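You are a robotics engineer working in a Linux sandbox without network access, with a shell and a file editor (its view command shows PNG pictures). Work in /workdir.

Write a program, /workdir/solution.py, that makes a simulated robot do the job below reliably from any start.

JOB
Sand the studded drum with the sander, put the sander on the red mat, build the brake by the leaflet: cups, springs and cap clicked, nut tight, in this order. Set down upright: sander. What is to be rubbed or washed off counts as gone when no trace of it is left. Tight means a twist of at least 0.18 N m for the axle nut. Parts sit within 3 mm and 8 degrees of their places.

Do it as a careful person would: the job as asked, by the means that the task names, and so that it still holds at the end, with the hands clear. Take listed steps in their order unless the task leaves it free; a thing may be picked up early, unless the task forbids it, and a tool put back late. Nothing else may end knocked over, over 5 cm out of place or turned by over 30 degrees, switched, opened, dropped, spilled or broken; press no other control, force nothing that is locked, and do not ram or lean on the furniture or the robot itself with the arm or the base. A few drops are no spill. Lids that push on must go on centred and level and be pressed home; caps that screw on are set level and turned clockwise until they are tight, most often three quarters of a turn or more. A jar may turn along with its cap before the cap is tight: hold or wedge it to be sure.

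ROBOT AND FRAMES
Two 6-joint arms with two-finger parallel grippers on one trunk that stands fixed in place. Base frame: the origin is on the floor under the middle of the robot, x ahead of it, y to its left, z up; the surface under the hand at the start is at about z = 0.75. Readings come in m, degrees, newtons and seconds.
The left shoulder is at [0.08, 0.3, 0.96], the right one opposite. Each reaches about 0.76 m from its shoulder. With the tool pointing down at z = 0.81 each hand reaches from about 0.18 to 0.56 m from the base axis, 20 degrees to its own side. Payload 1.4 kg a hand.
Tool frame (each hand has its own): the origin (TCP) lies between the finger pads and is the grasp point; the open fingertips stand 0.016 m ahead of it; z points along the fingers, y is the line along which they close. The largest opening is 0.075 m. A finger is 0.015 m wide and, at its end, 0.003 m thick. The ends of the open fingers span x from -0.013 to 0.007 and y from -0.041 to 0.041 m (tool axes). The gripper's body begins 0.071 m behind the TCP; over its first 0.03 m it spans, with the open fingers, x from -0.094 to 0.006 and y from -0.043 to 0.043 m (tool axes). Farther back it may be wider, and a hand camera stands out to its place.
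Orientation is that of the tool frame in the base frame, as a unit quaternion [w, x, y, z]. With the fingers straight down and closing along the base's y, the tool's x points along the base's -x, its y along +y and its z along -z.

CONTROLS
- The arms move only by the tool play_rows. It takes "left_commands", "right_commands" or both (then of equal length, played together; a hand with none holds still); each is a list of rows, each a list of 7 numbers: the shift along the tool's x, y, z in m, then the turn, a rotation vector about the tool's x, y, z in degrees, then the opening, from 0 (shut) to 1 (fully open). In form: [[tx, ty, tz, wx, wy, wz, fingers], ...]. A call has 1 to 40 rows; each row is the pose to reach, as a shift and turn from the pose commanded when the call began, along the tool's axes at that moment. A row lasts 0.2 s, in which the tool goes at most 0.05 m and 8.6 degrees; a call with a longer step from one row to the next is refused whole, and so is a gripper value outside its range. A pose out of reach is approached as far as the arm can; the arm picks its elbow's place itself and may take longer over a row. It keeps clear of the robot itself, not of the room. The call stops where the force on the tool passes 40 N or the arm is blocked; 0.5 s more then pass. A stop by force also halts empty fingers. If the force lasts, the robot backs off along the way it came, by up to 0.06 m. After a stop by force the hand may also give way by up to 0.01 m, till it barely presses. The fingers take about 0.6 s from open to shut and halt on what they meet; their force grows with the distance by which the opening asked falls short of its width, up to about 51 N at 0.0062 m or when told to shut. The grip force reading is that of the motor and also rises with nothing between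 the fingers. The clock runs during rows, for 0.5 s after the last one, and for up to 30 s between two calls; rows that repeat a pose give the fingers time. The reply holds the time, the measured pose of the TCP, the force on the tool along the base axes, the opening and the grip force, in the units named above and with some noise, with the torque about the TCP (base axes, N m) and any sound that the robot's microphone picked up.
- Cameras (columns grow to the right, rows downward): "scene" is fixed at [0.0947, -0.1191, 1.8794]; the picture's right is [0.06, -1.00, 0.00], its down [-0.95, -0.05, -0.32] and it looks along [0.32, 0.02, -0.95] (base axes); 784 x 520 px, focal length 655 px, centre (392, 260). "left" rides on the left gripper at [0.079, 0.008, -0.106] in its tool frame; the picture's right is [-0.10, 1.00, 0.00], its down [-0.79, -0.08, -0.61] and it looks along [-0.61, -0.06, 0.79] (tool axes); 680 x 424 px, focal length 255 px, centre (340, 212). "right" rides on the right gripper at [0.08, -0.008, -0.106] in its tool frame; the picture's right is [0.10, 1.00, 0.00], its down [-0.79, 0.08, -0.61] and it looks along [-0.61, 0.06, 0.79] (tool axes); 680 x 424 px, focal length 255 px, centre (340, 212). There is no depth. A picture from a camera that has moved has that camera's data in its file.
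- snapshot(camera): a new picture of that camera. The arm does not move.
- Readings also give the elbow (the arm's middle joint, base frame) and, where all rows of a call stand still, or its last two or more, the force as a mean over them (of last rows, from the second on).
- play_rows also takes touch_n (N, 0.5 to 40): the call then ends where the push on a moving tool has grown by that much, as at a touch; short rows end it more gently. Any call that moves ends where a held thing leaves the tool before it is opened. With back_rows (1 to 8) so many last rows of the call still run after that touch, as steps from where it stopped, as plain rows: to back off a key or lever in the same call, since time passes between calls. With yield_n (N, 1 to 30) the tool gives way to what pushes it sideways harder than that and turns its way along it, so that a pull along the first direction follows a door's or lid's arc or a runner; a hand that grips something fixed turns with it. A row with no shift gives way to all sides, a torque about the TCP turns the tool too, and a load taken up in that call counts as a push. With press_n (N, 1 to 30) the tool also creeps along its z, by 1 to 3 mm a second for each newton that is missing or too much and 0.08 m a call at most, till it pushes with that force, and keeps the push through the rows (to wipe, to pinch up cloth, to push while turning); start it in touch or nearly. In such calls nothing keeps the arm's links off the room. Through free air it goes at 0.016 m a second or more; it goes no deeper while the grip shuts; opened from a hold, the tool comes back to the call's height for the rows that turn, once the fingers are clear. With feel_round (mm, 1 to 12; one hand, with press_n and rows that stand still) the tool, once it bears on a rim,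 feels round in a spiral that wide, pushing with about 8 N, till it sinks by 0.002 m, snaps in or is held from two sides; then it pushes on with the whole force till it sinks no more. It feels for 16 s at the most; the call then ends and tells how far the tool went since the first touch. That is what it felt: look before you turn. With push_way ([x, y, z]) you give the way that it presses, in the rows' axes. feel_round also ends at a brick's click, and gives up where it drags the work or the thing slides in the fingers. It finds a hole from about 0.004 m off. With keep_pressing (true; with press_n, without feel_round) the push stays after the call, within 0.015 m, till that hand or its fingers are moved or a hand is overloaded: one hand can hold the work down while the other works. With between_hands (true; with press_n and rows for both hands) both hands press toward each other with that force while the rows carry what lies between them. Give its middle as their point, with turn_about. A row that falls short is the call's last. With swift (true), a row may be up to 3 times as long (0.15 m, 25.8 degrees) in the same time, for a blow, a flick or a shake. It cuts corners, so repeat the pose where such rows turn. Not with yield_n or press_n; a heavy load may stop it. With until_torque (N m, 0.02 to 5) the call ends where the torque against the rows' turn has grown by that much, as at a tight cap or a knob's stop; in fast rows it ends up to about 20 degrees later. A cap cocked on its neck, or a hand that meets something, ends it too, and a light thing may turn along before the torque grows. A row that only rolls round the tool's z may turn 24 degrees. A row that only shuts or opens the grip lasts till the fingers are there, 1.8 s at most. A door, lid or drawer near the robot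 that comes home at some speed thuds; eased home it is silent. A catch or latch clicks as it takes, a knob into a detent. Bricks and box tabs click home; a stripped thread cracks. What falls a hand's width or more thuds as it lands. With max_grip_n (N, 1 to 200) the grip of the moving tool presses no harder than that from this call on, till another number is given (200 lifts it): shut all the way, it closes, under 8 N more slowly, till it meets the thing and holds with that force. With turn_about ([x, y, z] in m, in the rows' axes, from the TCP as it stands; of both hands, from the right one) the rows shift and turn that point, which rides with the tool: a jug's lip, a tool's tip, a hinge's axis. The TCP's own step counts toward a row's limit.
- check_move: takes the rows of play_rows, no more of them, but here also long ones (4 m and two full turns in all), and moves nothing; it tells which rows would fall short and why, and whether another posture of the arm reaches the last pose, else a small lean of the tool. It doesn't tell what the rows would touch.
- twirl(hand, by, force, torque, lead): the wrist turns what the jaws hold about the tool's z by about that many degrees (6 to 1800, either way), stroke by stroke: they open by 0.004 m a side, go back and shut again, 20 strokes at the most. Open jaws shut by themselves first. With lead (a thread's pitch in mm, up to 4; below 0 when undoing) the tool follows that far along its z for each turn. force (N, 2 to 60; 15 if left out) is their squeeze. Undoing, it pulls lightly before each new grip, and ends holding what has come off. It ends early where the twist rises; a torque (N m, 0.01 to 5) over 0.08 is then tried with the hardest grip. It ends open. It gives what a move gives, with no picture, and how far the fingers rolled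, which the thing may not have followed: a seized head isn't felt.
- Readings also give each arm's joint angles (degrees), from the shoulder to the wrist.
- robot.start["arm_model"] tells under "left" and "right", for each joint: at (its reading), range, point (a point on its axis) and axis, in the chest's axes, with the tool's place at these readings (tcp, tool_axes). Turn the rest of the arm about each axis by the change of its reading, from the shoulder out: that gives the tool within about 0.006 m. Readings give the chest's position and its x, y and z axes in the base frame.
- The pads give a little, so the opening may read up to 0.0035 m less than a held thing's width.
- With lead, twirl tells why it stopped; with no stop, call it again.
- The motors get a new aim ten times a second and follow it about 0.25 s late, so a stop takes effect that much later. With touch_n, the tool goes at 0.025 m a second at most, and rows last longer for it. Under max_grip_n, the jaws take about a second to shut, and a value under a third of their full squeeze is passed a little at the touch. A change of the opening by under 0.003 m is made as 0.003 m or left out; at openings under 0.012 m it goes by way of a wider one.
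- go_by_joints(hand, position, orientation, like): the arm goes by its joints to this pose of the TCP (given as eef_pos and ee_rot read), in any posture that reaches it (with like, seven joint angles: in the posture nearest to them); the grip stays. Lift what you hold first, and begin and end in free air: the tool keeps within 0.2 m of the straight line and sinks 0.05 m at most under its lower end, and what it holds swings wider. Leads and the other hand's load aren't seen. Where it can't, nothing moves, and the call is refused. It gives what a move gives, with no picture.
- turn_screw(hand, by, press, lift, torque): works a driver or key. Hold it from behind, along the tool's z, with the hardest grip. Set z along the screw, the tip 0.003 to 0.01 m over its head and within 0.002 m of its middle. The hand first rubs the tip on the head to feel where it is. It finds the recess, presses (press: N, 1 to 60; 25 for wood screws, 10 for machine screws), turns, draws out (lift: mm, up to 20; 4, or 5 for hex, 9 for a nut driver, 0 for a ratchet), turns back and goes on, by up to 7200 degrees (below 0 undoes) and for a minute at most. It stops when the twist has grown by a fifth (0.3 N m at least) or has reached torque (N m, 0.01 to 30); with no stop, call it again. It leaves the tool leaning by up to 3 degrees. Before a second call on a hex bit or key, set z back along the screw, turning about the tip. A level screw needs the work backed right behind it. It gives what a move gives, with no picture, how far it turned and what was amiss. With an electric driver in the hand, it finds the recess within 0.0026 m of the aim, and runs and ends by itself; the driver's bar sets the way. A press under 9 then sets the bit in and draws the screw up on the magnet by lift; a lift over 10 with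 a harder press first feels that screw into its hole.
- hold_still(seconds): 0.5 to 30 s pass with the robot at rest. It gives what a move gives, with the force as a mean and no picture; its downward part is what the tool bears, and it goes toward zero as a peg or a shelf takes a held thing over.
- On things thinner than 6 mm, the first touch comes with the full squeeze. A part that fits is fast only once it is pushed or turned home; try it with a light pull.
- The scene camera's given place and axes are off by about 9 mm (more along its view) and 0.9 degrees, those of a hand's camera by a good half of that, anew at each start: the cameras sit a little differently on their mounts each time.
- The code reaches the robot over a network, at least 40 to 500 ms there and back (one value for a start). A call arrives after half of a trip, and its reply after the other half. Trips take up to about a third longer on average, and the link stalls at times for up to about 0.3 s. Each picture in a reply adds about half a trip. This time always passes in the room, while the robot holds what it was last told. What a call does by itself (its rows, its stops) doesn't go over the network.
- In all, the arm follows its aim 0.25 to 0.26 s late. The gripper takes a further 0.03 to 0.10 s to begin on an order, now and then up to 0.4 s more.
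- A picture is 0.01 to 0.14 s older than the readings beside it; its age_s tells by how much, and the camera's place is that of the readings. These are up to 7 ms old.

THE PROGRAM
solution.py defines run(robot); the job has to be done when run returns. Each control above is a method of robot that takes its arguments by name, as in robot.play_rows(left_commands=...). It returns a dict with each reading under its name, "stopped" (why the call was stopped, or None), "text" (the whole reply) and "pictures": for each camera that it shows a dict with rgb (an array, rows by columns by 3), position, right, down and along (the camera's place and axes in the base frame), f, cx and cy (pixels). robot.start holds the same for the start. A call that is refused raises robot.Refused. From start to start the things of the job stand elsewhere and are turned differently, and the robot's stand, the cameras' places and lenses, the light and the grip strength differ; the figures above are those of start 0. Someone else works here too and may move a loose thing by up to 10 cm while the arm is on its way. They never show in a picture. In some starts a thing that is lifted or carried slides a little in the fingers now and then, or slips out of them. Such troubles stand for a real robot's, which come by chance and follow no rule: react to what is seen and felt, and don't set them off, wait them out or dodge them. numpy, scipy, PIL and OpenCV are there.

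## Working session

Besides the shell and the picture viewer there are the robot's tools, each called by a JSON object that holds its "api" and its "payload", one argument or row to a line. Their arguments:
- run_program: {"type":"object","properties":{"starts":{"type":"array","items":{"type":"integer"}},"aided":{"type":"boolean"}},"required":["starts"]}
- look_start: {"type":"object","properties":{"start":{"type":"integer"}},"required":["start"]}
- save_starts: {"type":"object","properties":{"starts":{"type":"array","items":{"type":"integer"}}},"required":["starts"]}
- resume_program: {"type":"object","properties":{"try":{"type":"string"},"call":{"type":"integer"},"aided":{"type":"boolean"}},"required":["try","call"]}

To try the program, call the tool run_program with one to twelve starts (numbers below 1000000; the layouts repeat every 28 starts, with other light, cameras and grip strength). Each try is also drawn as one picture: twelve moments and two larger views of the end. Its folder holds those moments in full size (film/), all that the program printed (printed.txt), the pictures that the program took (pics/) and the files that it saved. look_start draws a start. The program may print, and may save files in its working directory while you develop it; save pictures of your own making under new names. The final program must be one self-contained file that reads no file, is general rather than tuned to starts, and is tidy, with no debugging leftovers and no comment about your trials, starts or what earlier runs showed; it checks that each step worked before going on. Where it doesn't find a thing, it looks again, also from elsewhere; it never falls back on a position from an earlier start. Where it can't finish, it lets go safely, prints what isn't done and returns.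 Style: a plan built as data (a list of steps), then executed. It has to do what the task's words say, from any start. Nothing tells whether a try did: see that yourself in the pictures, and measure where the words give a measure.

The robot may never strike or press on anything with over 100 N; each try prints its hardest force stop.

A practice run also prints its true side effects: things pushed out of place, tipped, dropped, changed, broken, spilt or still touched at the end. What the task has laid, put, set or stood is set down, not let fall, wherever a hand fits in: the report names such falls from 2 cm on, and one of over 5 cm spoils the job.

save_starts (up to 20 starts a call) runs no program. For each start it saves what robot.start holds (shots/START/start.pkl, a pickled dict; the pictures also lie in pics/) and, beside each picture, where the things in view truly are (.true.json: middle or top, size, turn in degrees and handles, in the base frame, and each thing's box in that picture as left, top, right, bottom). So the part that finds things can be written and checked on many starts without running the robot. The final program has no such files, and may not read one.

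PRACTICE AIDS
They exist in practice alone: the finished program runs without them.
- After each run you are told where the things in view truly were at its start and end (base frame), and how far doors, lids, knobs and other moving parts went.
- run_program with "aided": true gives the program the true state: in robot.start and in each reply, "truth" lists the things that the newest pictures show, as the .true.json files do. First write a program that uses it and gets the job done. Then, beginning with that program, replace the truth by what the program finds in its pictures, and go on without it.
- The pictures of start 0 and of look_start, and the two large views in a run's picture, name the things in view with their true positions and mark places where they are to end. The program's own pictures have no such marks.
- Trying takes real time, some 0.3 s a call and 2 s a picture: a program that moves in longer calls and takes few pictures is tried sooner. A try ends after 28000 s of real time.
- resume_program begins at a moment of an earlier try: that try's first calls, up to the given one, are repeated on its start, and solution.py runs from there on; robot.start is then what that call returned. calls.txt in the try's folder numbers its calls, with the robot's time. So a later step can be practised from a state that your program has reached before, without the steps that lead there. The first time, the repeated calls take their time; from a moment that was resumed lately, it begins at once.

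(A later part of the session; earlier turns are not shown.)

```bash
cd /workdir && cat src/h_room.py src/i_kinds.py src/j_cell.py
```

```text
# ---------------------------------------------------------------------------------------------
# Room: what stands in the arms' way, and ways round it.
# ---------------------------------------------------------------------------------------------


def cloud(faces, spacing=3.0):
    """Points all over some triangles."""
    counts = np.ceil(np.linalg.norm(faces - np.roll(faces, 1, 1), axis=2).max(1) / spacing + 1e-6).astype(int)
    points = []
    for n in np.unique(counts):
        shares = np.array([(i, j, n - i - j) for i in range(n + 1) for j in range(n + 1 - i)]) / n
        points.append((shares @ faces[counts == n]).reshape(-1, 3))
    points = np.concatenate(points)
    return points[np.unique(np.round(points / spacing * 1.2).astype(int), axis=0, return_index=True)[1]]


FINGER_CLOUDS = {s: np.r_[cloud(shape.faces[shape.faces[..., 2].min(1) > -4], 2.2), cloud(shape.faces, 7)]
                 for s, shape in FINGERS.items()}
FINGER_CORNERS = np.unique(FINGERS[1].faces.reshape(-1, 3), axis=0)
HAND_BALLS = np.array([(x, y, -86, 15) for x in np.linspace(-81, -7, 6) for y in np.linspace(-30, 30, 5)]
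                      + [(x, y, -62, 9) for x in np.linspace(-72, -3, 6) for y in (-25, 25)]
                      + [(-44, y, z, 38) for y, z in ((-12, -115), (12, -115), (0, -140), (0, -166))]
                      + [(x, 0, -114, 14) for x in (10, 30, 50)] + [(84, y, -112, 24) for y in (-8, 8)], float)
ARM_RADIUS, WAY_MARGIN = 42.0, 18.0
PLATFORM = np.array([168.0, 132.0])   # x of the front edge and z of the top of the robot's own stand


def finger_points(opening):
    return np.concatenate([points + [0, s * opening / 2, 0] for s, points in FINGER_CLOUDS.items()])


def finger_height(poses, opening):
    """How high the fingers' lowest point is over the bench."""
    up = poses[..., 2, :3].copy()
    up[..., 1] = -np.abs(up[..., 1])
    return (up @ FINGER_CORNERS.T).min(-1) + up[..., 1] * opening / 2 + poses[..., 2, 3]


def way_back(pose):
    """The way back from a pose of the tool: as upright as the jaws allow."""
    closing = pose[..., :3, 1]
    return unit(UP - closing * closing[..., 2:])


def backed(pose, distance):
    moved = pose.copy()
    moved[..., :3, 3] += way_back(pose) * distance
    return moved


def strain(joints):
    """The cost of a posture: near the arm's full stretch, near a joint's end, or far twisted."""
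    room = np.minimum(joints - JOINT_RANGE[0], JOINT_RANGE[1] - joints)
    ends = (np.clip(1 - room / [20, 20, 35, 20, 20, 15], 0, 1) ** 2).sum(-1) * 3
    return np.nan_to_num(ends + np.abs(joints[..., 4] - 90) / 90 + np.abs(joints[..., 5]) / 150, nan=np.inf, posinf=np.inf)


class Room:
    """The obstacles for one hand, as points; load: points of what it holds, in the tool's frame."""

    def __init__(self, hand, points, load=np.zeros((0, 3))):
        self.side, self.load = hand.side, load
        self.unfoot, self.error = inv(hand.foot(hand.belief.mean)), hand.error(hand.belief.mean)
        self.tree = cKDTree(points, balanced_tree=False, compact_nodes=True)

    def gap(self, points, radii=0.0, far=20.0):
        bound = far + np.max(radii)
        distances = self.tree.query(points, eps=0.05, distance_upper_bound=bound)[0]
        return (distances.clip(0, bound) - radii).min(-1, initial=far)

    def joints(self, poses):
        """The joint angles for poses; NaN where the arm cannot take them or the hand meets the robot or the bench."""
        joints = inverse(self.side, self.unfoot @ poses)
        both = np.stack([joints, joints - self.error])
        fits = np.asarray(((both > JOINT_RANGE[0] + 2) & (both < JOINT_RANGE[1] - 2)).all((0, -1)))
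        centres, radii = apply(poses[fits], HAND_BALLS[:, :3]), HAND_BALLS[:, 3]
        stand = np.linalg.norm(np.maximum(centres[..., ::2] - PLATFORM, 0), axis=-1)
        foot = np.linalg.norm(np.maximum(centres - shoulder(self.side), [-np.inf, -np.inf, 0]), axis=-1) - 108
        fits[fits] = (np.minimum.reduce([stand, foot, centres[..., 2] + 8]) - radii).min(-1) > 3
        return np.where(fits[..., None], joints, np.nan)

    def arm_gap(self, poses, joints):
        elbow, wrist, swing = (link[..., :3, 3] for link in link_poses(self.side, joints)[2:5])
        centres = np.concatenate([np.linspace(elbow, wrist, 8), np.linspace(wrist, swing, 3)[1:]])
        return np.minimum(self.gap(np.moveaxis(centres, 0, -2), ARM_RADIUS),
                          self.gap(apply(poses, HAND_BALLS[:, :3]), HAND_BALLS[:, 3]))

    def free(self, poses, opening):
        """The least free space round the arm, the fingers and the load, for each of some poses."""
        joints = self.joints(poses)
        points = apply(poses, np.r_[finger_points(opening)[::3], self.load])
        gaps = np.minimum.reduce([self.arm_gap(poses, np.nan_to_num(joints)), self.gap(points), points[..., 2].min(-1)])
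        return np.where(np.isnan(joints).any(-1), -100.0, gaps)

    def bounds(self, poses, opening):
        """What speaks against the tool's being at poses, as far as the arm and the bench go."""
        height = finger_height(poses, opening)
        costs, open_ones = np.full(height.shape, np.inf), (height > -0.6) & (poses[..., 2, 2] < -0.1)
        costs[open_ones] = strain(self.joints(poses[open_ones])) + np.clip(1 - height[open_ones] / 1.5, 0, None) / 2
        open_ones = costs < np.inf
        costs[open_ones] += np.where(np.isnan(self.joints(backed(poses[open_ones], 25))).any(-1), np.inf, 0)
        return costs

    def crowding(self, pose, opening):
        """What speaks against a pose, and the way to it, for the things around."""
        arm = self.arm_gap(pose, self.joints(pose))
        if arm < 3:
            return np.inf
        fingers = self.gap(apply(np.stack([pose, backed(pose, 10)]), finger_points(opening)), far=6).min()
        return np.inf if fingers < 1.4 else 2 * max(1 - arm / 15, 0) + 2 * max(1 - fingers / 5, 0)

    def raised(self, pose, height, opening=None):
        """The pose at no less than a height, moved aside as far as the arm and, given an opening, the room need."""
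        asides = np.r_[[[0, 0]], *(ring(radius, 8) for radius in (15, 35, 60, 100, 140))]
        outward = rz(heading(pose[:3, 3] - shoulder(self.side)))
        poses = np.repeat(pose[None], len(asides), 0)
        poses[:, :3, 3] += apply(outward, np.c_[asides, np.full(len(asides), max(height - pose[2, 3], 0))])
        costs = np.linalg.norm(asides, axis=1) + np.where(np.isnan(self.joints(poses)).any(1), np.inf, 0)
        near = np.argsort(costs, kind="stable")[:17]
        if opening is not None and costs[near[0]] < np.inf:
            costs[near] -= 4 * self.free(poses[near], opening)
        return poses[near[costs[near].argmin()]] if costs[near[0]] < np.inf else pose

    def clear_of(self, pose, distance):
        """The pose drawn back from a grasp by a distance, or by as much of it as the arm can."""
        poses = np.array([backed(pose, share * distance) for share in (1, 0.85, 0.7, 0.5, 0.3, 0)])
        return poses[np.isnan(self.joints(poses)).any(1).argmin()]

    def stretch(self, first, second):
        """Poses between two, evenly spread in the joints."""
        ends = inverse(self.side, self.unfoot @ np.stack([first, second]))
        if np.isnan(ends).any():
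            return second[None]
        count = int(max(row_count(first, second, 20), np.abs(ends[1] - ends[0]).max() / 5)) + 1
        return inv(self.unfoot) @ forward(self.side, np.linspace(*ends, count + 1)[1:])

    def way(self, start, goal, opening):
        """Poses that lead to a goal, as low as the room allows; None if there is no way."""
        ends = np.stack([start, goal])
        spaces = self.free(ends, opening)
        if spaces[1] < -5:
            return None
        best, least = None, -15.0
        for height in [None, *np.arange(ends[:, 2, 3].min() + 25, 380, 25)]:
            stops = [start, goal] if height is None else [start, *(self.raised(end, height, opening) for end in ends), goal]
            poses = np.concatenate([self.stretch(*pair) for pair in itertools.pairwise(stops)])
            distances = np.linalg.norm(poses[:, None, :3, 3] - ends[:, :3, 3], axis=2)
            needed = np.where(spaces > -100, spaces - 3 + 0.25 * distances, np.where(distances < 30, -100, WAY_MARGIN))
            gaps = self.free(poses, opening)
            spare = (gaps - needed.min(1).clip(None, WAY_MARGIN)).min()
            if spare >= 0:
                return poses
            if spare > least + 1 and gaps.min() > min(spaces.min() - 2, 3):
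                best, least = poses, spare
        return best
# ---------------------------------------------------------------------------------------------
# Kinds of things, and the ways to take hold of them.
# ---------------------------------------------------------------------------------------------


@dataclass(eq=False)
class Grasp:
    pose: np.ndarray    # of the tool, in the thing's frame
    width: float
    cost: float = 0.0
    last: float = 0.0   # the further cost of fitting the thing with this grasp
    above: float = 0.0  # how far above its seat the thing has to be let go


@functools.cache
def pinch(floor, pitch, depth=11.0):
    """The tool at a pitch, gripping the z axis `depth` ahead of the TCP, with the fingertips down to floor."""
    pose = ry(180 - pitch) @ shift(z=-depth)
    return shift(z=floor - apply(pose, FINGER_CORNERS)[:, 2].min()) @ pose


def touch(height, pitch, opening=0.0):
    """The tool at a pitch, with the lower edge of its fingertips at a height on the z axis."""
    return Grasp(shift(z=height) @ ry(180 - pitch) @ shift(*-TIP_EDGE), opening, (pitch / 30) ** 2)


TIP_EDGE = np.array([4.6, 0.0, 16.7])
PITCHES = (0, 10, 20, 28, 35, 42, 48, 54, 61, 66)


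def upright_grasps(width, floor, depth=11.0, **costs):
    return [Grasp(pinch(floor, pitch, depth), width, **costs) for pitch in PITCHES]


def spins(count):
    return rz(np.arange(count) * 360 / count)


@dataclass(eq=False)
class Kind:
    name: str
    shape: Shape
    turns: np.ndarray   # under which it looks the same
    grasps: list = ()
    spare: float = 12.0  # how much wider than itself the jaws come down on it
    weight: float = 0.0
    touches: list = ()   # of the fingertips, to press it home

    def points(self):
        return cloud(self.shape.faces, 1.6 if np.ptp(self.shape.faces) < 150 else 2.2)

    def middle(self):
        return (self.points.min(0) + self.points.max(0)) / 2


def shoe_grasps(face):
    """Across the rim and lining; face: -1 for the shoe that lies turned over."""
    return [Grasp(rz(face * angle) @ shift(y=-69.8 * face) @ rz(way) @ pinch(3.6, pitch), 6.0, abs(angle) / 80)
            for angle in (-26, -13, 13, 26) for way in (0, 180) for pitch in PITCHES[:-2]]


def spring_grasps():
    """The coil has six flats; a grip on two of them cannot roll."""
    rolls = {30: 0.0, 90: 0.0, 50: 1.0, 72: 1.0, 108: 1.0, 0: 1.5}
    return [Grasp(shift(x) @ rx(roll) @ pinch(floor, pitch, 13), 9.6, abs(x) / 60 + (3 + floor) / 3 + rolls[abs(roll)],
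                  0.0 if abs(roll) == 30 else np.inf)
            for roll in {sign * roll for roll in rolls for sign in (1, -1)}
            for x in (0, -12, -20) for floor in (-3, -1.5) for pitch in PITCHES[1:]]


PLATE = Kind("plate", PLATE_SHAPE, spins(1))
RACK = Kind("rack", RACK_SHAPE, spins(2))
STAND = Kind("stand", STAND_SHAPE, spins(2))
MAT = Kind("red mat", MAT_SHAPE, spins(2))
SANDER = Kind("sander", SANDER_SHAPE, spins(2), upright_grasps(28, 17, 6))
CYLINDER = Kind("wheel cylinder", CYLINDER_SHAPE, spins(2),
                [Grasp(shift(x, 0, 16) @ rx(tilt) @ pinch(-4 if tilt else -7, pitch, 9), 21.7,
                       abs(tilt) / 60 + abs(x) / 6, 0.0 if abs(tilt) < 30 and not x else np.inf)
                 for x in (0, -12) for tilt in (0, -12, 12, -22, 22, -35, 35) for pitch in PITCHES])
RIGHT_SHOE = Kind("right shoe", SHOE_SHAPE, spins(1), shoe_grasps(1))
LEFT_SHOE = Kind("left shoe", SHOE_SHAPE.placed(rx(180)), spins(1), shoe_grasps(-1))
CUP = Kind("cup", CUP_SHAPE, spins(24),
           [grasp for floor in (2.5, 5) for grasp in upright_grasps(17, floor, cost=floor / 10)]
           + upright_grasps(17, 8, 13, cost=1.0, last=2.0, above=5.5),
           touches=[touch(12, pitch) for pitch in PITCHES[1:]])
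SPRING = Kind("spring", SPRING_SHAPE, spins(2), spring_grasps(), 7.0,
              touches=[replace(straddle, pose=rx(roll) @ rz(skew) @ straddle.pose, cost=straddle.cost + abs(skew) / 30 + abs(roll) / 15)
                       for skew in (0, -15, 15, -30, 30) for roll in (0, -8, 8) for pitch in PITCHES[1:]
                       for straddle in [touch(3.5, pitch, 6.0 / np.cos(np.radians(skew)))]])
BEARING = Kind("bearing", BEARING_SHAPE, spins(24), upright_grasps(42, 2.5) + upright_grasps(42, 7, 13, cost=0.5))
SPACER = Kind("spacer", SPACER_SHAPE, spins(24), upright_grasps(26.7, 20, 6))
DRUM = Kind("drum", DRUM_SHAPE, spins(4), 
            [Grasp(rz(skew) @ grasp.pose, grasp.width, abs(skew) / 30) for skew in (0, -12, 12) for grasp in upright_grasps(55.6, 73, 5)],
            weight=6.0)
WASHER = Kind("washer", WASHER_SHAPE, spins(24), upright_grasps(32, 0.3), 8.0)
NUT = Kind("nut", NUT_SHAPE, spins(6), upright_grasps(21.8, 2.5))
CAP = Kind("cap", CAP_SHAPE, spins(24), upright_grasps(49.7, 10, 8))


# ---------------------------------------------------------------------------------------------
# The cell: both hands and all known things; looking and travelling.
# ---------------------------------------------------------------------------------------------

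LEAFLET = cloud(prism(box(150, 260, -230, 230), 0, 270, GREY).faces, 8)
LOOSE_IN_HAND = np.array([0.5, 0.1, 0.5, 1.0, 2.5, 0.7])


class Cell:
    def __init__(self, robot):
        self.robot, self.belief = robot, Belief()
        self.hands = [Hand(robot, self.belief, side) for side in SIDES]
        self.things, self.plate = [], None

    def add(self, kind, pose, sigma):
        self.things.append(Thing(self.belief, kind, pose, sigma))
        return self.things[-1]

    def other(self, hand):
        return self.hands[1 - self.hands.index(hand)]

    def room(self, hand, without=()):
        points = [apply(thing.pose, thing.kind.points) for thing in self.things
                  if thing not in without and not isinstance(thing.holder, Hand)]
        points.append(apply(self.plate.pose, LEAFLET) if self.plate else np.zeros((1, 3)))
        held = hand.held
        load = apply(inv(hand.pose) @ held.pose, held.kind.points[::len(held.kind.points) // 250 + 1]) if held else np.zeros((0, 3))
        return Room(hand, np.concatenate(points), load)

    def travel(self, hand, goal, jaws=None):
        """Goes to a pose by a free way."""
        if not self.other(hand).parked:
            self.park(self.other(hand))
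        self.move(hand, goal, jaws)

    def move(self, hand, goal, jaws=None):
        opening = hand.opening if jaws is None else max(jaws, hand.opening)
        way = self.room(hand).way(hand.pose, goal, opening)
        if way is None:
            raise Failed(f"no free way for the {hand.side} hand")
        joints = [hand.joints_for(pose) for pose in way]
        hand.parked = False
        trouble = hand.follow(joints + joints[-1:], jaws)
        if trouble:
            raise Failed(f"the {hand.side} hand was stopped: {trouble}")

    def park(self, hand):
        s = SIDES[hand.side]
        self.move(hand, tool_pose([260, s * 580, 220], s * 55, 28))
        hand.parked = True

    def slid(self, picture, camera, sight, reach):
        """The unknowns, changed so that a sight lies where its whole outline fits best."""
        belief = self.belief
        (pose,), chain = belief.relative(belief.mean, camera, [sight])
        outline = Outline(picture, sight.shape, pose)
        slopes = outline.slopes(pose) @ chain
        linked = slopes @ belief.cov
        return belief.mean + linked.T @ np.linalg.solve(linked @ slopes.T + 30 * np.eye(len(slopes)),
                                                        outline.across @ outline.slide(reach)[0])

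    def look(self, hand, things, reach=0, picture=None):
        """Takes a picture and sharpens the belief by it; tells whether the things were where they are thought to be."""
        picture = picture or hand.snapshot()
        if hand.held in things:
            hand.held.loosen(LOOSE_IN_HAND)
        eye = inv(hand.eye)
        near = [thing for thing in self.things if thing not in things
                and picture.shows(apply(eye @ thing.pose, thing.kind.points[::40])).any()]
        hiders = np.concatenate([apply(hand.pose, PALM)] + [apply(thing.pose, thing.kind.shape.faces) for thing in near])
        start = self.slid(picture, hand.camera, things[0].sight, reach) if reach else None
        fit = self.belief.fit(picture, hand.camera, [thing.sight for thing in things] + hand.sights, hiders, start=start)
        good = fit.surprise < 8 and all(score > 0.42 or count < 15 for score, count in zip(fit.scores, fit.counts))
        if good:
            self.belief.accept(fit)
        DEBUG(self, hand, picture, things, fit, good)
        return good
```

```bash
cd /workdir && cat src/k_route.py src/l_moves.py
```

```text
# ---------------------------------------------------------------------------------------------
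# Routes: which hand takes a thing by which grasp, and where it is set down for a new grasp.
# ---------------------------------------------------------------------------------------------

REGRASP_COST = 1.5
FREE_BENCH = box(-215, 100, -420, 340)   # in the plate's frame
BEARING_TOP, COIL_FLAT = 12.0, 4.8
ACROSS_BEARING = ((0, 6.5), (0, -6.5), (8, 0), (-8, 0))


@dataclass
class Leg:
    """One carry: the thing counts as lying at `source` for the grasp, and is put at `target`."""
    hand: Hand
    grasp: Grasp
    source: np.ndarray
    target: np.ndarray
    final: bool


class Holds:
    """The cost of holding a thing at each of some places by each hand and grasp; rough until it is checked."""

    def __init__(self, rooms, pairs, places, spare, costs=0.0, final=False):
        self.rooms, self.pairs, self.places = rooms, pairs, places
        self.openings = np.minimum([grasp.width + spare for _, grasp in pairs], FULL_OPENING)
        self.tools = places[:, :, None] @ np.array([grasp.pose for _, grasp in pairs])
        self.tools[..., 2, 3] += [grasp.above * final for _, grasp in pairs]
        self.costs = np.zeros(self.tools.shape[:3]) + costs
        for hand, room in rooms.items():
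            own = np.array([pair[0] is hand for pair in pairs])
            self.costs[..., own] += room.bounds(self.tools[:, :, own], self.openings[own])
        self.checked = self.costs == np.inf
        self.best = self.costs.min(1)

    def turn(self, place, pair):
        return self.costs[place, :, pair].argmin()

    def pose(self, place, pair):
        return self.places[place, self.turn(place, pair)]

    def check(self, place, pair):
        """Makes a cost exact; tells whether it was so already."""
        key = place, self.turn(place, pair), pair
        if self.checked[key]:
            return True
        self.costs[key] += self.rooms[self.pairs[pair][0]].crowding(self.tools[key], self.openings[pair]) - 0.15
        self.checked[key], self.best[place, pair] = True, self.costs[place, :, pair].min()
        return False


def bench_spots(cell, thing, level):
    """Open places on the bench, each with its cost; level: the thing's pose as it lies there."""
    others = np.concatenate([apply(other.pose, other.kind.points[::4])[:, :2] for other in cell.things if other is not thing])
    size = np.linalg.norm(thing.kind.points - thing.kind.middle, axis=1).max()
    low, high = FREE_BENCH[0] + size / 3, FREE_BENCH[2] - size / 3
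    grid = apply(cell.plate.pose, np.mgrid[low[0]:high[0]:15, low[1]:high[1]:15, 0:1].reshape(3, -1).T)[:, :2]
    space = cKDTree(others).query(grid)[0] - size
    reach = np.min([np.abs(np.linalg.norm(grid - shoulder(side)[:2], axis=1) - 380) for side in SIDES], 0)
    costs = np.clip(1 - space / 45, 0, None)
    level = shift(*-apply(level, thing.kind.middle)[:2]) @ level
    spots, taken = [], []
    for k in np.argsort(costs + reach / 400):
        if space[k] > 8 and len(taken) < 10 and all(np.linalg.norm(grid[k] - place) > 70 for place in taken):
            taken.append(grid[k])
            yaws = np.arange(0, 360 / (2 if thing.kind in (CYLINDER, SANDER) else 1), 30) if len(thing.kind.turns) < 4 else [0]
            spots += [(shift(*grid[k]) @ rz(yaw) @ level, costs[k]) for yaw in yaws]
    return spots


def spots_for(cell, thing):
    """Where a thing can be set down for a new grasp."""
    kind = thing.kind
    lying = shift(z=5.2) @ rx(72) if kind is SPRING else shift(z=-kind.shape.faces[..., 2].min())
    spots = bench_spots(cell, thing, lying)
    if kind is CYLINDER:
        spots += [(cell.plate.pose @ shift(x, y, DECK) @ rz(yaw), 0.5)
                  for x in (-30, 30) for y in (-42, 42) for yaw in range(0, 180, 15)]
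    if kind is SPRING:
        spots += [(shift(*apply(other.pose, [0, 0, BEARING_TOP + COIL_FLAT])) @ rz(yaw) @ shift(*aside) @ rx(roll), 0.3)
                  for other in cell.things if other.kind is BEARING and not other.holder
                  for roll, end in ((0, 180), (60, 360)) for yaw in range(0, end, 30) for aside in ACROSS_BEARING]
    return spots


def route(cell, thing, goals, grasps=None):
    """The first leg of the best way to bring a thing to one of some poses, fitting it by one of some grasps."""
    kind, holder = thing.kind, thing.holder
    rooms = {hand: cell.room(hand, [thing]) for hand in cell.hands}
    pairs = [(hand, grasp) for hand in cell.hands for grasp in kind.grasps]
    if holder in cell.hands:
        pairs.append((holder, replace(holder.grasp, pose=inv(thing.pose) @ holder.pose)))
    own_costs = np.array([grasp.cost for _, grasp in pairs])
    last_costs = np.array([grasp.last for _, grasp in pairs])
    ends = Holds(rooms, pairs, np.array([goals]), 3, last_costs, True)
    first = Holds(rooms, pairs, (thing.pose @ kind.turns)[None], kind.spare, own_costs)
    if holder in cell.hands:
        first.costs[:], first.checked[:] = np.inf, True
        first.costs[0, 0, -1] = 0
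        first.best = first.costs.min(1)
    spots, spot_costs = zip(*spots_for(cell, thing))
    stops = Holds(rooms, pairs, np.array(spots)[:, None] @ kind.turns, kind.spare)
    retake = np.where(np.arange(len(pairs)) < 2 * len(kind.grasps), own_costs, np.inf)
    for count in itertools.count():
        to_go, tables = ends.best[0], []
        for _ in range(3):
            takes = stops.best + (retake + to_go)
            puts = stops.best + (takes.min(1) + spot_costs + REGRASP_COST)[:, None]
            tables.append((to_go, takes, puts))
            to_go = np.minimum(to_go, puts.min(0))
        pair = (first.best[0] + to_go).argmin()
        total = first.best[0, pair] + to_go[pair]
        if total == np.inf:
            raise Failed(f"no way to bring the {kind.name}")
        steps = [(first, 0, pair)]
        for direct, takes, puts in tables[::-1]:
            if puts[:, pair].min() < direct[pair]:
                spot = puts[:, pair].argmin()
                steps += [(stops, spot, pair), (stops, spot, takes[spot].argmin())]
                pair = steps[-1][2]
        steps.append((ends, 0, pair))
        if all([holds.check(place, pair) for holds, place, pair in steps]):
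            holds, place, pair = steps[1]
            LOG("route", kind.name, total, count, *[f"{pairs[p][0].side[0]}{p % len(kind.grasps)}@{h.pose(s, p)[:3, 3].round().astype(int)}:{h.best[s, p]:.1f}" for h, s, p in steps])
            return Leg(*pairs[pair], first.pose(0, pair), holds.pose(place, pair), holds is ends)


# ---------------------------------------------------------------------------------------------
# Taking, setting down, fitting and pressing.
# ---------------------------------------------------------------------------------------------

GRIP_POINT = np.array([0.0, 0.0, 11.0])
RESTING = np.array([2.0, 2.0, 0.3, 0.1, 0.1, 3.0])


def take(cell, thing, leg):
    hand, grasp = leg.hand, leg.grasp
    thing.base = thing.base @ inv(thing.pose) @ leg.source
    jaws = min(grasp.width + thing.kind.spare, FULL_OPENING)

    def at(back):
        return backed(thing.pose @ grasp.pose, back)

    cell.travel(hand, cell.room(hand).clear_of(at(0), 50), min(jaws + 20, FULL_OPENING))
    if not cell.look(hand, [thing], 24):
        raise Failed(f"the {thing.kind.name} is not where it was")
    hand.go(at(24), 12, jaws)
    cell.look(hand, [thing])
    hand.settle(at(22), GRIP_POINT, (2.0, 4), 3)
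    hand.go(at(0), 6)
    hand.settle(at(0), GRIP_POINT, (1.8, 1.2))
    if finger_height(at(0), jaws) < 2:
        hand.bears, hand.push = GRIP_POINT, -3 * UP
        hand.follow([hand.joints_for(shift(z=-2) @ at(0))] * 2)
    hand.play([hand.aim], 0)
    off, hand.push = pose_step(inv(hand.pose) @ at(0)), np.zeros(3)
    LOG("took", thing.kind.name, hand.side, "off", off, "opening", hand.opening, hand.force)
    if not -5 < hand.opening - grasp.width < 3:
        raise Failed(f"the {thing.kind.name} is not in the hand")
    hand.held, hand.grasp = thing, grasp
    pivot = shift(*GRIP_POINT) @ ry(angle_of(*(way_back(hand.pose) @ hand.pose[:3, :3])[[2, 0]]))
    thing.put(step_pose(off * [1, 0, 1, 0, 1, 0]) @ inv(grasp.pose), [1.5, 0.6, 1.5, 3.0, 3.0, 1.5], hand, pivot)
    hand.weight, hand.bears = thing.kind.weight, apply(thing.base, thing.kind.middle)
    hand.go(cell.room(hand).raised(hand.pose, hand.pose[2, 3] + 35), 12)
    cell.look(hand, [thing])


def let_go(hand, spare):
    hand.weight, hand.push = 0.0, np.zeros(3)
    hand.follow([hand.joints])
    hand.play([hand.aim], hand.opening + spare)
    hand.held = hand.grasp = None


def tool_for(hand, pose):
    """The pose of the tool at which what it holds is at a pose."""
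    return pose @ inv(hand.held.pose) @ hand.pose


def set_down(cell, hand, pose):
    thing = hand.held
    cell.travel(hand, tool_for(hand, shift(z=25) @ pose))
    cell.look(hand, [thing])
    hand.go(tool_for(hand, shift(z=5) @ pose), 8)
    hand.settle(tool_for(hand, shift(z=4) @ pose), GRIP_POINT, (2, 2), 3)
    hand.push = -1.5 * UP
    hand.go(tool_for(hand, shift(z=-1) @ pose), 3)
    miss = (thing.pose - pose)[:3, 3]
    LOG("down", miss, hand.force)
    let_go(hand, thing.kind.spare)
    thing.put(shift(*miss[:2]) @ pose, RESTING)
    hand.go(cell.room(hand).clear_of(hand.pose, 35), 12)
    cell.look(hand, [thing], 16)


def fetch(cell, thing, goals):
    """Takes a thing so that it can be brought to one of some poses; gives that last leg."""
    for _ in range(10):
        leg = route(cell, thing, goals)
        if leg.hand.held is not thing:
            take(cell, thing, leg)
        elif leg.final:
            return leg
        else:
            set_down(cell, leg.hand, leg.target)
    raise Failed(f"no good hold on the {thing.kind.name}")


@dataclass
class Seat:
    """Where a part belongs, in the plate's frame."""
    kind: Kind
    poses: np.ndarray
    entry: float          # how far above that it meets its mate
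    clear: float = 20.0   # from how much higher it has to come straight down
    point: tuple = (0, 0, 0)   # the point of it that is steered
    slack: float = 2.3    # how far above it may stop
    grip: float = 200.0   # the squeeze with which it slides down


class Insertion:
    """Lowers a held thing to a depth above a pose on the plate."""

    def __init__(self, cell, hand, seat, goal, depth):
        self.cell, self.hand, self.thing, self.seat, self.goal, self.depth = cell, hand, hand.held, seat, goal, depth
        self.point = apply(goal, seat.point)

    def at(self, height, aside=(0, 0), tilt=(0, 0)):
        moved = shift(*self.point + [*aside, height]) @ turn([*tilt, 0]) @ shift(*-self.point)
        return tool_for(self.hand, self.cell.plate.pose @ moved @ self.goal)

    @property
    def off(self):
        return apply(inv(self.cell.plate.pose) @ self.thing.pose, self.seat.point) - self.point

    @property
    def down(self):
        return self.off[2] < self.depth + self.seat.slack

    def look(self):
        self.cell.look(self.hand, [self.cell.plate, self.thing])

    def hover(self, height, aside, tolerance, tries):
        point = apply(inv(self.hand.pose) @ self.thing.pose, self.seat.point)
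        self.hand.settle(self.at(height, aside), point, tolerance, tries)

    def sink(self, aside, tilt=(0, 0), force=3.0):
        """Goes down by a short stretch; tells how far it got."""
        before, self.hand.push = self.off[2], -force * UP
        self.hand.follow([self.hand.joints_for(self.at(max(before - step, self.depth - 2), aside, tilt)) for step in (3, 6, 8, 8)])
        LOG("sink", np.array(aside), np.array(tilt), self.off, pose_step(inv(self.cell.plate.pose) @ self.thing.pose @ inv(self.goal))[3:], self.hand.force, TT(self.thing))
        return before - self.off[2]

    def enter(self):
        """Taps about the entry, most widely along the line of sight, till the thing goes in."""
        hand, entry = self.hand, self.seat.entry
        self.cell.travel(hand, self.at(entry + self.seat.clear))
        self.look()
        self.hover(entry + self.seat.clear, (0, 0), (2, 4), 2)
        asides = np.mgrid[-5:5.1:0.5, -5:5.1:0.5].reshape(2, -1).T
        sight = unit((inv(self.cell.plate.pose) @ hand.eye)[:2, 3] - self.point[:2])
        chances = np.exp(-0.5 * (((asides @ sight) / 2.0) ** 2 + ((asides @ [sight[1], -sight[0]]) / 1.1) ** 2))
        for attempt in range(24):
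            aside, hand.push = asides[chances.argmax()], np.zeros(3)
            hand.go(self.at(entry + 5, aside), 8)
            if attempt % 4 == 0:
                self.look()
            self.hover(entry + 3.5, aside, (0.8, 2.5), 4)
            while self.sink(aside) > 2 and not self.down and self.off[2] > entry - 4:
                pass
            if self.down or self.off[2] < entry - 4:
                return
            chances *= 1 - 0.7 * np.exp(-np.square(asides - self.off[:2]).sum(1) / 1.2)
        raise Failed(f"the {self.thing.kind.name} does not go in")

    def slide(self):
        """Follows the mate down, pushing as hard as the fit asks."""
        force, aside = 3.0, self.off[:2]
        while not self.down:
            if self.sink(aside, (0, 0), force) < 2 and not self.down:
                force += 2
                if force > 27:
                    raise Failed(f"the {self.thing.kind.name} is stuck")
                LOG("force", force)


def insert(cell, hand, seat, goal, depth):
    insertion = Insertion(cell, hand, seat, goal, depth)
    insertion.enter()
    if not insertion.down:
        insertion.slide()


def stiff_way(side, joints, point, most=10.0):
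    """The way to push down on a point: leaning towards the line from the wrist, which would give way otherwise."""
    line = point - link_poses(side, joints)[3][:3, 3]
    slant = np.radians(min(angle_of(-line[2], np.hypot(*line[:2])), most))
    return unit(line * [1, 1, 0]) * np.sin(slant) - UP * np.cos(slant)


def bear_down(hand, forces=(14, 20, 25, 30, 35, 39)):
    """Pushes down and lets up again, ever harder; tells whether something clicked."""
    joints = hand.joints.copy()
    way = stiff_way(hand.side, joints, apply(forward(hand.side, joints), hand.bears))
    for force in forces:
        aims = []
        for strength in (6, 6, force, force, force, 3):
            hand.push = strength * way
            aims += hand.lead([joints])
        trouble = hand.play(aims, swift=True)
        LOG("bear", force, (trouble or "")[:90], hand.force, hand.joints - joints, aims[2] - joints)
        if hand.reply.get("heard") or trouble:
            break
    clicked = hand.reply.get("heard") == "snap"
    hand.push = np.zeros(3)
    hand.follow([hand.joints] * 2)
    return clicked


def press(cell, thing):
    """Presses a thing home with the fingertips; tells whether it clicked."""
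    rooms = {hand: cell.room(hand, [thing]) for hand in cell.hands}
    pairs = [(hand, touch) for hand in cell.hands for touch in thing.kind.touches]
    places = thing.pose @ thing.kind.turns
    holds = Holds(rooms, pairs, places[None], 0, [touch.cost + hand.parked / 2 for hand, touch in pairs])
    while not holds.check(0, holds.best[0].argmin()):
        pass
    pair = holds.best[0].argmin()
    if holds.best[0, pair] == np.inf:
        raise Failed(f"no way to press the {thing.kind.name}")
    (hand, touch), turned = pairs[pair], thing.kind.turns[holds.turn(0, pair)]
    LOG("press", holds.best[0, pair], hand.side, lean(touch.pose), heading(touch.pose[:3, 2]))

    def at(height):
        return shift(z=height) @ thing.pose @ turned @ touch.pose

    cell.travel(hand, at(20), touch.width)
    cell.look(hand, [cell.plate, thing])
    hand.go(at(5), 8)
    cell.look(hand, [cell.plate, thing])
    hand.settle(at(4), TIP_EDGE, (0.9, 2))
    hand.bears, hand.push = TIP_EDGE, -2.5 * UP
    hand.follow([hand.joints_for(at(height)) for height in (2, 0, -1, -1)])
    LOG("on", apply(inv(thing.pose) @ hand.pose, TIP_EDGE))
    clicked = bear_down(hand)
    hand.go(cell.room(hand).clear_of(hand.pose, 35), 12)
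    hand.sync()
    return clicked
```

```bash
cd /workdir && cat tmp/harness.py tmp/fitp.py tmp/run9.py tmp/build.sh tmp/lg.sh tmp/last.sh tmp/ov.py tmp/tools.py tmp/off.py tmp/feas.py tmp/redo.py tmp/e; ls runs | tail -8
```

```text
import pickle as _pk, time as _time, traceback as _tb
np.set_printoptions(precision=2,suppress=True,linewidth=200)
class Rec:
    """logs all calls"""
    def __init__(s,robot):
        s._r=robot; s.start=robot.start; s.Refused=robot.Refused; s.f=open('calls.pkl','wb'); s.n=0; s.truth=robot.start.get('truth'); s.note('start',{},robot.start)
    def note(s,name,kw,r=None):
        if isinstance(r,dict) and r.get('pictures'):
            r=dict(r); r['pictures']={k:{**{a:b for a,b in v.items() if a!='rgb'},'png':cv2.imencode('.png',v['rgb'])[1]} for k,v in r['pictures'].items()}
        _pk.dump((name,kw,r),s.f); s.f.flush()
    def __getattr__(s,name):
        fn=getattr(s._r,name)
        def call(**kw):
            s.n+=1
            try: r=fn(**kw)
            except s.Refused as e: s.note(name,kw,str(e)); raise
            s.note(name,kw,r)
            if r.get('truth'): s.truth=r['truth']
            if r.get('heard'): LOG('HEARD',r['heard'])
            return r
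        return call
TRUTH=True
_DBG=dict(n=0,robot=None,pics=True)
def LOG(*a):
    print(f"[{_DBG['robot'].n}]",*[f'{x:.1f}' if isinstance(x,float) else x.round(1) if isinstance(x,np.ndarray) else x for x in a],file=_DBG['log'],flush=True)
def DEBUG(cell,hand,pic,things,fit,good):
    n=_DBG['robot'].n
    LOG('look',hand.side[0],*[f'{t.kind.name}:{s:.2f}/{c}' for t,s,c in zip(things,fit.scores,fit.counts)],f'f{min(fit.scores[-2:]):.2f} s{fit.surprise:.1f}','' if good else 'BAD')
    eye=inv(hand.camera(fit.mean)[0]); items=[(s.shape,eye@s.frame(fit.mean)[0]) for s in [t.sight for t in things]+hand.sights]
    faces=np.concatenate([apply(p,s.faces) for s,p in items]); px=[]
    for s,p in items[:-2]:
        P=apply(p,s.points[s.edges(inv(p)[:3,3])]); P=P[P[:,2]>10]; px.append(pic.project(P[~hidden(P,faces,2.5)]))
    if TRUTH: LOG('   T',*[(t['name'][:6],(np.array(t['centre'])*1000-BENCH).astype(int).tolist(),t['yaw'],t['tilt']) for t in _DBG['robot'].truth or [] if 'centre' in t and any(th.kind.name.split()[-1] in t['name'] and np.linalg.norm(np.array(t['centre'])*1000-BENCH-apply(th.pose,th.kind.middle))<30 for th in things if th.kind is not PLATE)])
    _DBG['robot'].note('overlay',dict(n=n,px=px,good=good,side=hand.side,names=[t.kind.name for t in things]))
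def TT(th):
    if not TRUTH: return ''
    c=apply(th.pose,th.kind.middle); L=[(np.linalg.norm(np.array(t['centre'])*1000-BENCH-c),t) for t in _DBG['robot'].truth or [] if 'centre' in t and th.kind.name.split()[-1] in t['name']]
    if not L: return ''
    t=min(L,key=lambda a:a[0])[1]; return f"T{(np.array(t['centre'])*1000-BENCH).round().astype(int).tolist()}/{t['yaw']:.0f}/{t['tilt']}"
def start_dev(robot):
    robot=Rec(robot); _DBG['robot']=robot; _DBG['log']=open('log.txt','w'); return robot
def truth_pose(t):
    key='centre' if 'centre' in t else 'top'; p=np.array(t[key])*1000-BENCH; n=t['name']; T=shift(p[0],p[1],0)@rz(t['yaw'])
    if n=='relined shoe':
        T=shift(z=14)@T@rx(t['tilt'])@rz(90)@shift(.8,39,0)
        return (LEFT_SHOE,T@rx(180)) if t['tilt']>90 else (RIGHT_SHOE,T)
    if n=='return spring': return SPRING,(shift(z=16.2)@T if t['tilt']<30 else shift(z=5.3)@T@shift(y=-3.8)@rx(72))
    K={'hold-down cup':CUP,'wheel bearing':BEARING,'spacer tube':SPACER,'axle washer':WASHER,'axle nut':NUT,'dust cap':CAP,'sander':SANDER,'studded drum':DRUM,'wheel cylinder':CYLINDER,'red mat':MAT}.get(n)
    return K,(shift(z=12)@T if K is WASHER else T)
def save_state(cell,name):
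    r=cell.robot
    for h in cell.hands: h.robot=None
    cell.robot=None
    class P(_pk.Pickler):
        def persistent_id(s,o):
            if isinstance(o,Kind): return ('K',next(k for k,v in globals().items() if v is o and k.isupper()))
            if isinstance(o,type) and o.__name__ in globals() and globals()[o.__name__] is o and o.__module__==Kind.__module__: return ('K',o.__name__)
    with open(f'state_{r.n+_DBG["n"]}.pkl','wb') as f: P(f).dump(cell)
    cell.robot=r
    for h in cell.hands: h.robot=r
    LOG('saved',name,r.n+_DBG['n'])
def load_state(robot,path):
    class U(_pk.Unpickler):
        def persistent_load(s,p): return globals()[p[1]]
    cell=U(open(path,'rb')).load(); cell.robot=robot
    for h in cell.hands: h.robot=robot
    return cell
def aided_cell(robot):
    cell=Cell(robot); T={}
    def upd():
        for t in robot.truth: T.setdefault((t['name'],tuple(t.get('centre',t.get('top')))),t)
    upd()
    for h in cell.hands: h.go(shift(z=50)@h.pose@ry(-15)); h.sync(); cell.park(h)
    robot.snapshot(camera='scene'); upd()
    for t in T.values():
        K,P=truth_pose(t)
        if K: cell.add(K,P,[6,6,.3,.01,.01,2] if K is not SPRING else [6,6,.4,3,3,2])
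    W=next(t for t in cell.things if t.kind is WASHER).pose@rz(90); W[2,3]=0
    cell.add(STAND,W,[3,3,.1,.01,.01,1]); cell.add(RACK,W@shift(250,235),[4,4,.2,.01,.01,1])
    cell.washer=first(cell,WASHER); cell.plate=P=cell.add(PLATE,W@shift(180,35),[3,3,.7,.01,.01,.3])
    for h in cell.hands:
        az=heading(P.pose[:3,3]-shoulder(h.side)); n=0
        for yaw,pitch,side,dist in [(0,15,0,150),(30,25,20,130),(-30,25,-20,130),(0,35,0,110),(0,0,0,130)]:
            g=tool_pose([0,0,0],az+yaw,pitch)@rx(side); g[:3,3]=P.pose[:3,3]+[0,0,70]-g[:3,:3]@[25,0,dist]
            if cell.room(h).free(g[None],75)[0]<18: continue
            cell.travel(h,g); p=h.snapshot()
            if not n: cell.belief.accept(cell.belief.fit(p,h.camera,h.sights,apply(h.pose,PALM),(8,5,3,2,1.3,.9,.7)))
            n+=cell.look(h,[P],50 if n<3 else 0,p)
        cell.park(h)
    return cell
def first(cell,K): return next(t for t in cell.things if t.kind is K and t.holder is None)
Z=SHOE_WEB; R24=spins(24)
SEATS=dict(cyl=Seat(CYLINDER,shift(POCKET,0,DECK)@rz([90,-90]),4.2),rshoe=Seat(RIGHT_SHOE,shift(z=Z)[None],11,point=(0,-56.4,0)),lshoe=Seat(LEFT_SHOE,shift(z=Z)[None],11,point=(0,56.4,0)),
 rcup=Seat(CUP,shift(HOLD_DOWN[0],-HOLD_DOWN[1],Z+2.1)@R24,8.3,slack=4),lcup=Seat(CUP,shift(*HOLD_DOWN,Z+2.1)@R24,8.3,slack=4),
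 fspring=Seat(SPRING,shift(37,0,Z+7.3)@rz([90,-90]),7.5,point=(0,0,-13),slack=4),nspring=Seat(SPRING,shift(-37,0,Z+7.3)@rz([90,-90]),7.5,point=(0,0,-13),slack=4),
 bear1=Seat(BEARING,shift(z=COLLAR_TOP)@R24,SHOULDER_TOP-COLLAR_TOP,32,grip=4),spacer=Seat(SPACER,shift(z=COLLAR_TOP+12)@R24,SHOULDER_TOP-COLLAR_TOP-12,32,grip=4),
 drum=Seat(DRUM,shift(z=DRUM_FOOT)@R24,44,85,(0,0,40)),bear2=Seat(BEARING,shift(z=126.6)@R24,11.3,32),washer=Seat(WASHER,shift(z=138.6)@R24,17.8,15))
def fit_part(cell,name,stop=False):
    seat=SEATS[name]; K=seat.kind; P=cell.plate; th=min((t for t in cell.things if t.kind is K and t.holder is not P),key=lambda t:(t.holder is None,t.pose[0,3]))
    leg=fetch(cell,th,P.pose@seat.poses); h=leg.hand; goal=inv(P.pose)@leg.target; above=leg.grasp.above
    LOG('grasp',pose_step(leg.grasp.pose),lean(h.pose),h.force); save_state(cell,K.name+' held')
    if stop: return th,h,goal
    insert(cell,h,seat,goal,above); done=not K.touches
    if not done and not above and np.hypot(*apply(leg.grasp.pose,GRIP_POINT)[:2])<9: done=bear_down(h,(14,20,25))
    let_go(h,5); th.put(goal,[1,1,1,1,1,1] if K is not SPRING else [1.5,2,.7,6,1,2],P)
    h.go(cell.room(h).clear_of(h.pose,40),12); h.sync(); cell.look(h,[P,th]); LOG('end',pose_step(inv(P.pose@goal)@th.pose))
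    if not done: press(cell,th)
    save_state(cell,K.name); return th
def resume(robot,run,n):
    robot=start_dev(robot); _DBG['n']=n; return load_state(robot,glob.glob(f'/workdir/runs/{run}*/state_{n}.pkl')[0])
import glob
def run(robot):
    cell=resume(robot,'030',399)
    try:
        for n in ('bear1','spacer'): fit_part(cell,n)
        th,h,goal=fit_part(cell,'drum',True)
        for d in (10,-10,10,-10): h.go(shift(z=d)@h.pose,3); LOG(d,h.force,h.torque,h.aim-h.joints,h.burden(h.joints)/STIFFNESS); cell.look(h,[th]); LOG(pose_step(th.pose))
        save_state(cell,'weighed')
    except Exception: LOG(_tb.format_exc()[-700:])
#!/bin/bash
cd /workdir; cat src/[a-z]_*.py tmp/harness.py tmp/fitp.py "$@" > solution.py
#!/bin/bash
# lg.sh [run] [n lines]: log without looks
cd /workdir; R=${1:--}; [ "$R" = "-" ] && R=$(ls runs | tail -1); grep -v -E '   T |\] look .* $' runs/$R*/log.txt | cut -c1-${3:-170} | tail -${2:-60}
#!/bin/bash
# last.sh [run] [ns] [opts]: log + overlays
cd /workdir; R=${1:--}; [ "$R" = "-" ] && R=$(ls runs | tail -1); cat runs/$R/log.txt
python - <<PY
import sys; sys.path.insert(0,'tmp')
from ov import *
ov('$R',${2:-None},${3:-cols=5,size=240})
PY
import sys
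from tools import *
def ov(run,ns=None,cols=4,size=300,which=-1,margin=25,out='tmp/m1.png',dots=True):
    C=calls(run); ims=[]; last=None
    for name,kw,r in C:
        if name=='snapshot': last=r
        if name=='overlay' and (ns is None or kw['n'] in ns):
            im=unpack(last['pictures'][kw['side']])['rgb'][...,::-1]; px=kw['px']
            k=[i for i,n in enumerate(kw['names']) if n!='plate' and len(px[i])] or [0]
            a=px[k[0]] if len(px[k[0]]) else np.array([[340,212.]]); a=a.clip(0,[680,424]); c=(a.min(0)+a.max(0))/2; r=np.ptp(a,axis=0).max()/2+margin; z=size/(2*r)
            M=np.array([[-1/z,0,c[0]+r],[0,-1/z,c[1]+r]]); o=cv2.warpAffine(im.copy(),M,(size,size),flags=cv2.INTER_CUBIC|cv2.WARP_INVERSE_MAP)
            o=(255*(o/255.)**.8).astype(np.uint8)
            for i,p in enumerate(px if dots else []):
                for q in p: cv2.circle(o,tuple(((c+r-q)*z*16).round().astype(int).tolist()),9,[(0,255,0),(255,0,255),(255,255,0),(0,200,255)][i%4],-1,cv2.LINE_AA,4)
            cv2.putText(o,str(kw['n'])+('' if kw['good'] else ' BAD'),(3,14),0,.5,(0,255,255),1); ims.append(o)
    mont(ims,out,min(cols,len(ims)))
if __name__=='__main__':
    run=sys.argv[1] if sys.argv[1]!='-' else sorted(os.listdir('runs'))[-1]
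    ov(run,[int(x) for x in sys.argv[2].split(',')] if len(sys.argv)>2 else None,**eval('dict('+(sys.argv[3] if len(sys.argv)>3 else '')+')'))
import sys,json,glob,pickle,os,time
import numpy as np,cv2
sys.path.insert(0,'/workdir/tmp')
from mont import mont
np.set_printoptions(precision=2,suppress=True,linewidth=200)
G={}
for f in sorted(glob.glob('/workdir/src/[a-z]_*.py')): exec(compile(open(f).read(),f,'exec'),globals())
def load(f):
    c=json.load(open(f.replace('.png','.json'))); c['rgb']=cv2.imread(f)[...,::-1]; p=Picture(c); p.file=f; return p
def overlay(pic,items,zoom=3,crop=None,flip=True,margin=20,col=None,vis=True):
    """items: list of (shape,pose in camera)"""
    faces=[apply(p,s.faces) for s,p in items]
    px=[]
    for k,(s,p) in enumerate(items):
        i=s.edges(inv(p)[:3,3]); P=apply(p,s.points[i]); P=P[P[:,2]>10]
        if vis: P=P[~hidden(P,np.concatenate(faces),2.5)]
        px.append(pic.project(P))
    if crop is None:
        a=px[0] if len(px[0]) else np.array([[340,212.]]); crop=[*(np.maximum(a.min(0)-margin,0)).astype(int),*np.minimum(a.max(0)+margin,pic.size).astype(int)]
    x0,y0,x1,y1=crop
    if x1<=x0+2 or y1<=y0+2: x0,y0,x1,y1=0,0,*pic.size
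    im=cv2.resize(pic.rgb[y0:y1,x0:x1,::-1],None,fx=zoom,fy=zoom,interpolation=cv2.INTER_CUBIC)
    cols=[(0,255,0),(255,0,255),(255,255,0),(0,200,255),(255,100,0)]
    for k,a in enumerate(px):
        for q in a: cv2.circle(im,tuple((((q-[x0,y0]+0.5)*zoom-0.5)*16).round().astype(int).tolist()),10 if zoom<5 else 16,cols[k%5],-1,cv2.LINE_AA,4)
    return np.ascontiguousarray(im[::-1,::-1]) if flip else im
def finger_blind(pic,side):
    g=cv2.GaussianBlur(pic.rgb,(0,0),1).astype(int)
    m=np.zeros(g.shape[:2],np.uint8)
    for poly in ([[270,175],[282,200],[280,424],[100,424],[110,310]],[[412,165],[398,190],[400,424],[580,424],[580,300]]):
        poly=np.array(poly)
        if side=='right': poly[:,0]=679-poly[:,0]
        cv2.fillPoly(m,[poly],1)
    m[310:]=1
    pic.blind=m
def read_pose(r,side):
    q=r[side+'_ee_rot']; T=np.eye(4); T[:3,:3]=Rotation.from_quat([*q[1:],q[0]]).as_matrix(); T[:3,3]=np.array(r[side+'_eef_pos'])*1000-BENCH; return T
def snaps(run,tag=None):
    L=pickle.load(open(f'runs/{run}/log.pkl','rb')); out=[]; last=L[0]['r']
    for l in L:
        if l['kind']=='snap':
            p=Picture(l['pic']); p.side=l['side']; p.tag=l['tag']; p.r=last; p.l=l
            if tag is None or l['tag']==tag: out.append(p)
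        else: last=l['r']
    return out
def show(p,crop=None,zoom=1,flip=True,gamma=1):
    im=p.rgb[...,::-1]
    if crop is not None: im=im[crop[1]:crop[3],crop[0]:crop[2]]
    if gamma!=1: im=(255*(im/255.)**gamma).astype(np.uint8)
    if flip: im=im[::-1,::-1]
    return cv2.resize(im,None,fx=zoom,fy=zoom,interpolation=cv2.INTER_CUBIC)
def calls(run):
    out=[]
    with open(glob.glob(f'/workdir/runs/{run}*/calls.pkl')[0] if '_' not in run else f'/workdir/runs/{run}/calls.pkl','rb') as f:
        while True:
            try: c=pickle.load(f)
            except Exception: break
            out.append(c)
    return out
def unpack(v): return {**v,'rgb':cv2.imdecode(v['png'],1)}
from tools import *
import tools
exec(open('tmp/harness.py').read(),globals())
from types import SimpleNamespace as NS
from lay import truth
import re
def offline(s):
    d=pickle.load(open(f'shots/{s}/start.pkl','rb')); cell=Cell(NS(start=d))
    for t in truth(s):
        K,P=truth_pose(t)
        if K: cell.add(K,P,[6,6,.3,.01,.01,2])
    W=next(t for t in cell.things if t.kind is WASHER).pose@rz(90); W[2,3]=0
    cell.add(STAND,W,[3]*6); cell.add(RACK,W@shift(250,235),[4]*6); cell.plate=cell.add(PLATE,W@shift(180,35),[1]*6)
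    cell.washer=next(t for t in cell.things if t.kind is WASHER)
    return cell
LOG=lambda *a: print(*[f'{x:.1f}' if isinstance(x,float) else x for x in a],flush=True)

tools.LOG=LOG
from off import *
Z=SHOE_WEB
R24=spins(24)
SEQ=[(CYLINDER,[shift(POCKET,0,DECK)@rz(a) for a in (90,-90)]),(RIGHT_SHOE,[shift(z=Z)]),(LEFT_SHOE,[shift(z=Z)]),
 *[(CUP,shift(HOLD_DOWN[0],s*HOLD_DOWN[1],Z+1.8)@R24) for s in (-1,1)],
 *[(SPRING,[shift(s*37,0,Z+7.8)@rz(a) for a in (90,-90)]) for s in (1,-1)],
]
quiet=len(sys.argv)>2
for s in eval(sys.argv[1]):
    cell=offline(s); P=cell.plate; o=[]; t0=time.time()
    for K,goals in SEQ:
        th=next((t for t in cell.things if t.kind is K and t.holder is None),None)
        if th is None: continue
        msg=[]
        if quiet: tools.LOG=lambda *a: msg.extend(a)
        t=time.time()
        try: leg=route(cell,th,P.pose@np.array(goals)); r=f'{msg[2]:.0f}'+"'"*((len(msg)-6)//2) if quiet else ''
        except Failed as e: r='FAIL'
        if not quiet: print('    ',r,round(time.time()-t,1))
        o.append(K.name[:3]+':'+r); th.put(goals[0],[1]*6,P)
    print(s,*o,round(time.time()-t0),flush=True)
from off import *
import tools
def pic_at(run,n):
    k=0
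    for name,kw,r in calls(run):
        if name not in('overlay','start'): k+=1
        if k==n and name=='snapshot': return Picture(unpack(next(iter(r['pictures'].values()))))
import off
def state(run,n): return off.load_state(None,f'/workdir/runs/{run}/state_{n}.pkl')
def view(cell,h,pic,things,zoom=6,margin=15):
    eye=inv(h.eye); return overlay(pic,[(t.kind.shape,eye@t.pose) for t in things]+[(s.shape,eye@s.frame(cell.belief.mean)[0]) for s in h.sights],zoom,margin=margin)
def dbg(cell,hand,pic,things,fit,good): print('look',*[f'{t.kind.name}:{s:.2f}/{c}' for t,s,c in zip(things,fit.scores,fit.counts)],f's{fit.surprise:.1f}',good)
tools.DEBUG=dbg
#!/bin/bash
cd /workdir; export OMP_NUM_THREADS=1; (echo "import sys; sys.path.insert(0,'/workdir/tmp')"; echo "from ed import *"; cat) | python -
025_start24
026_start24
027_start24
028_start24
029_start24
030_start24
031_start24
032_start24
```

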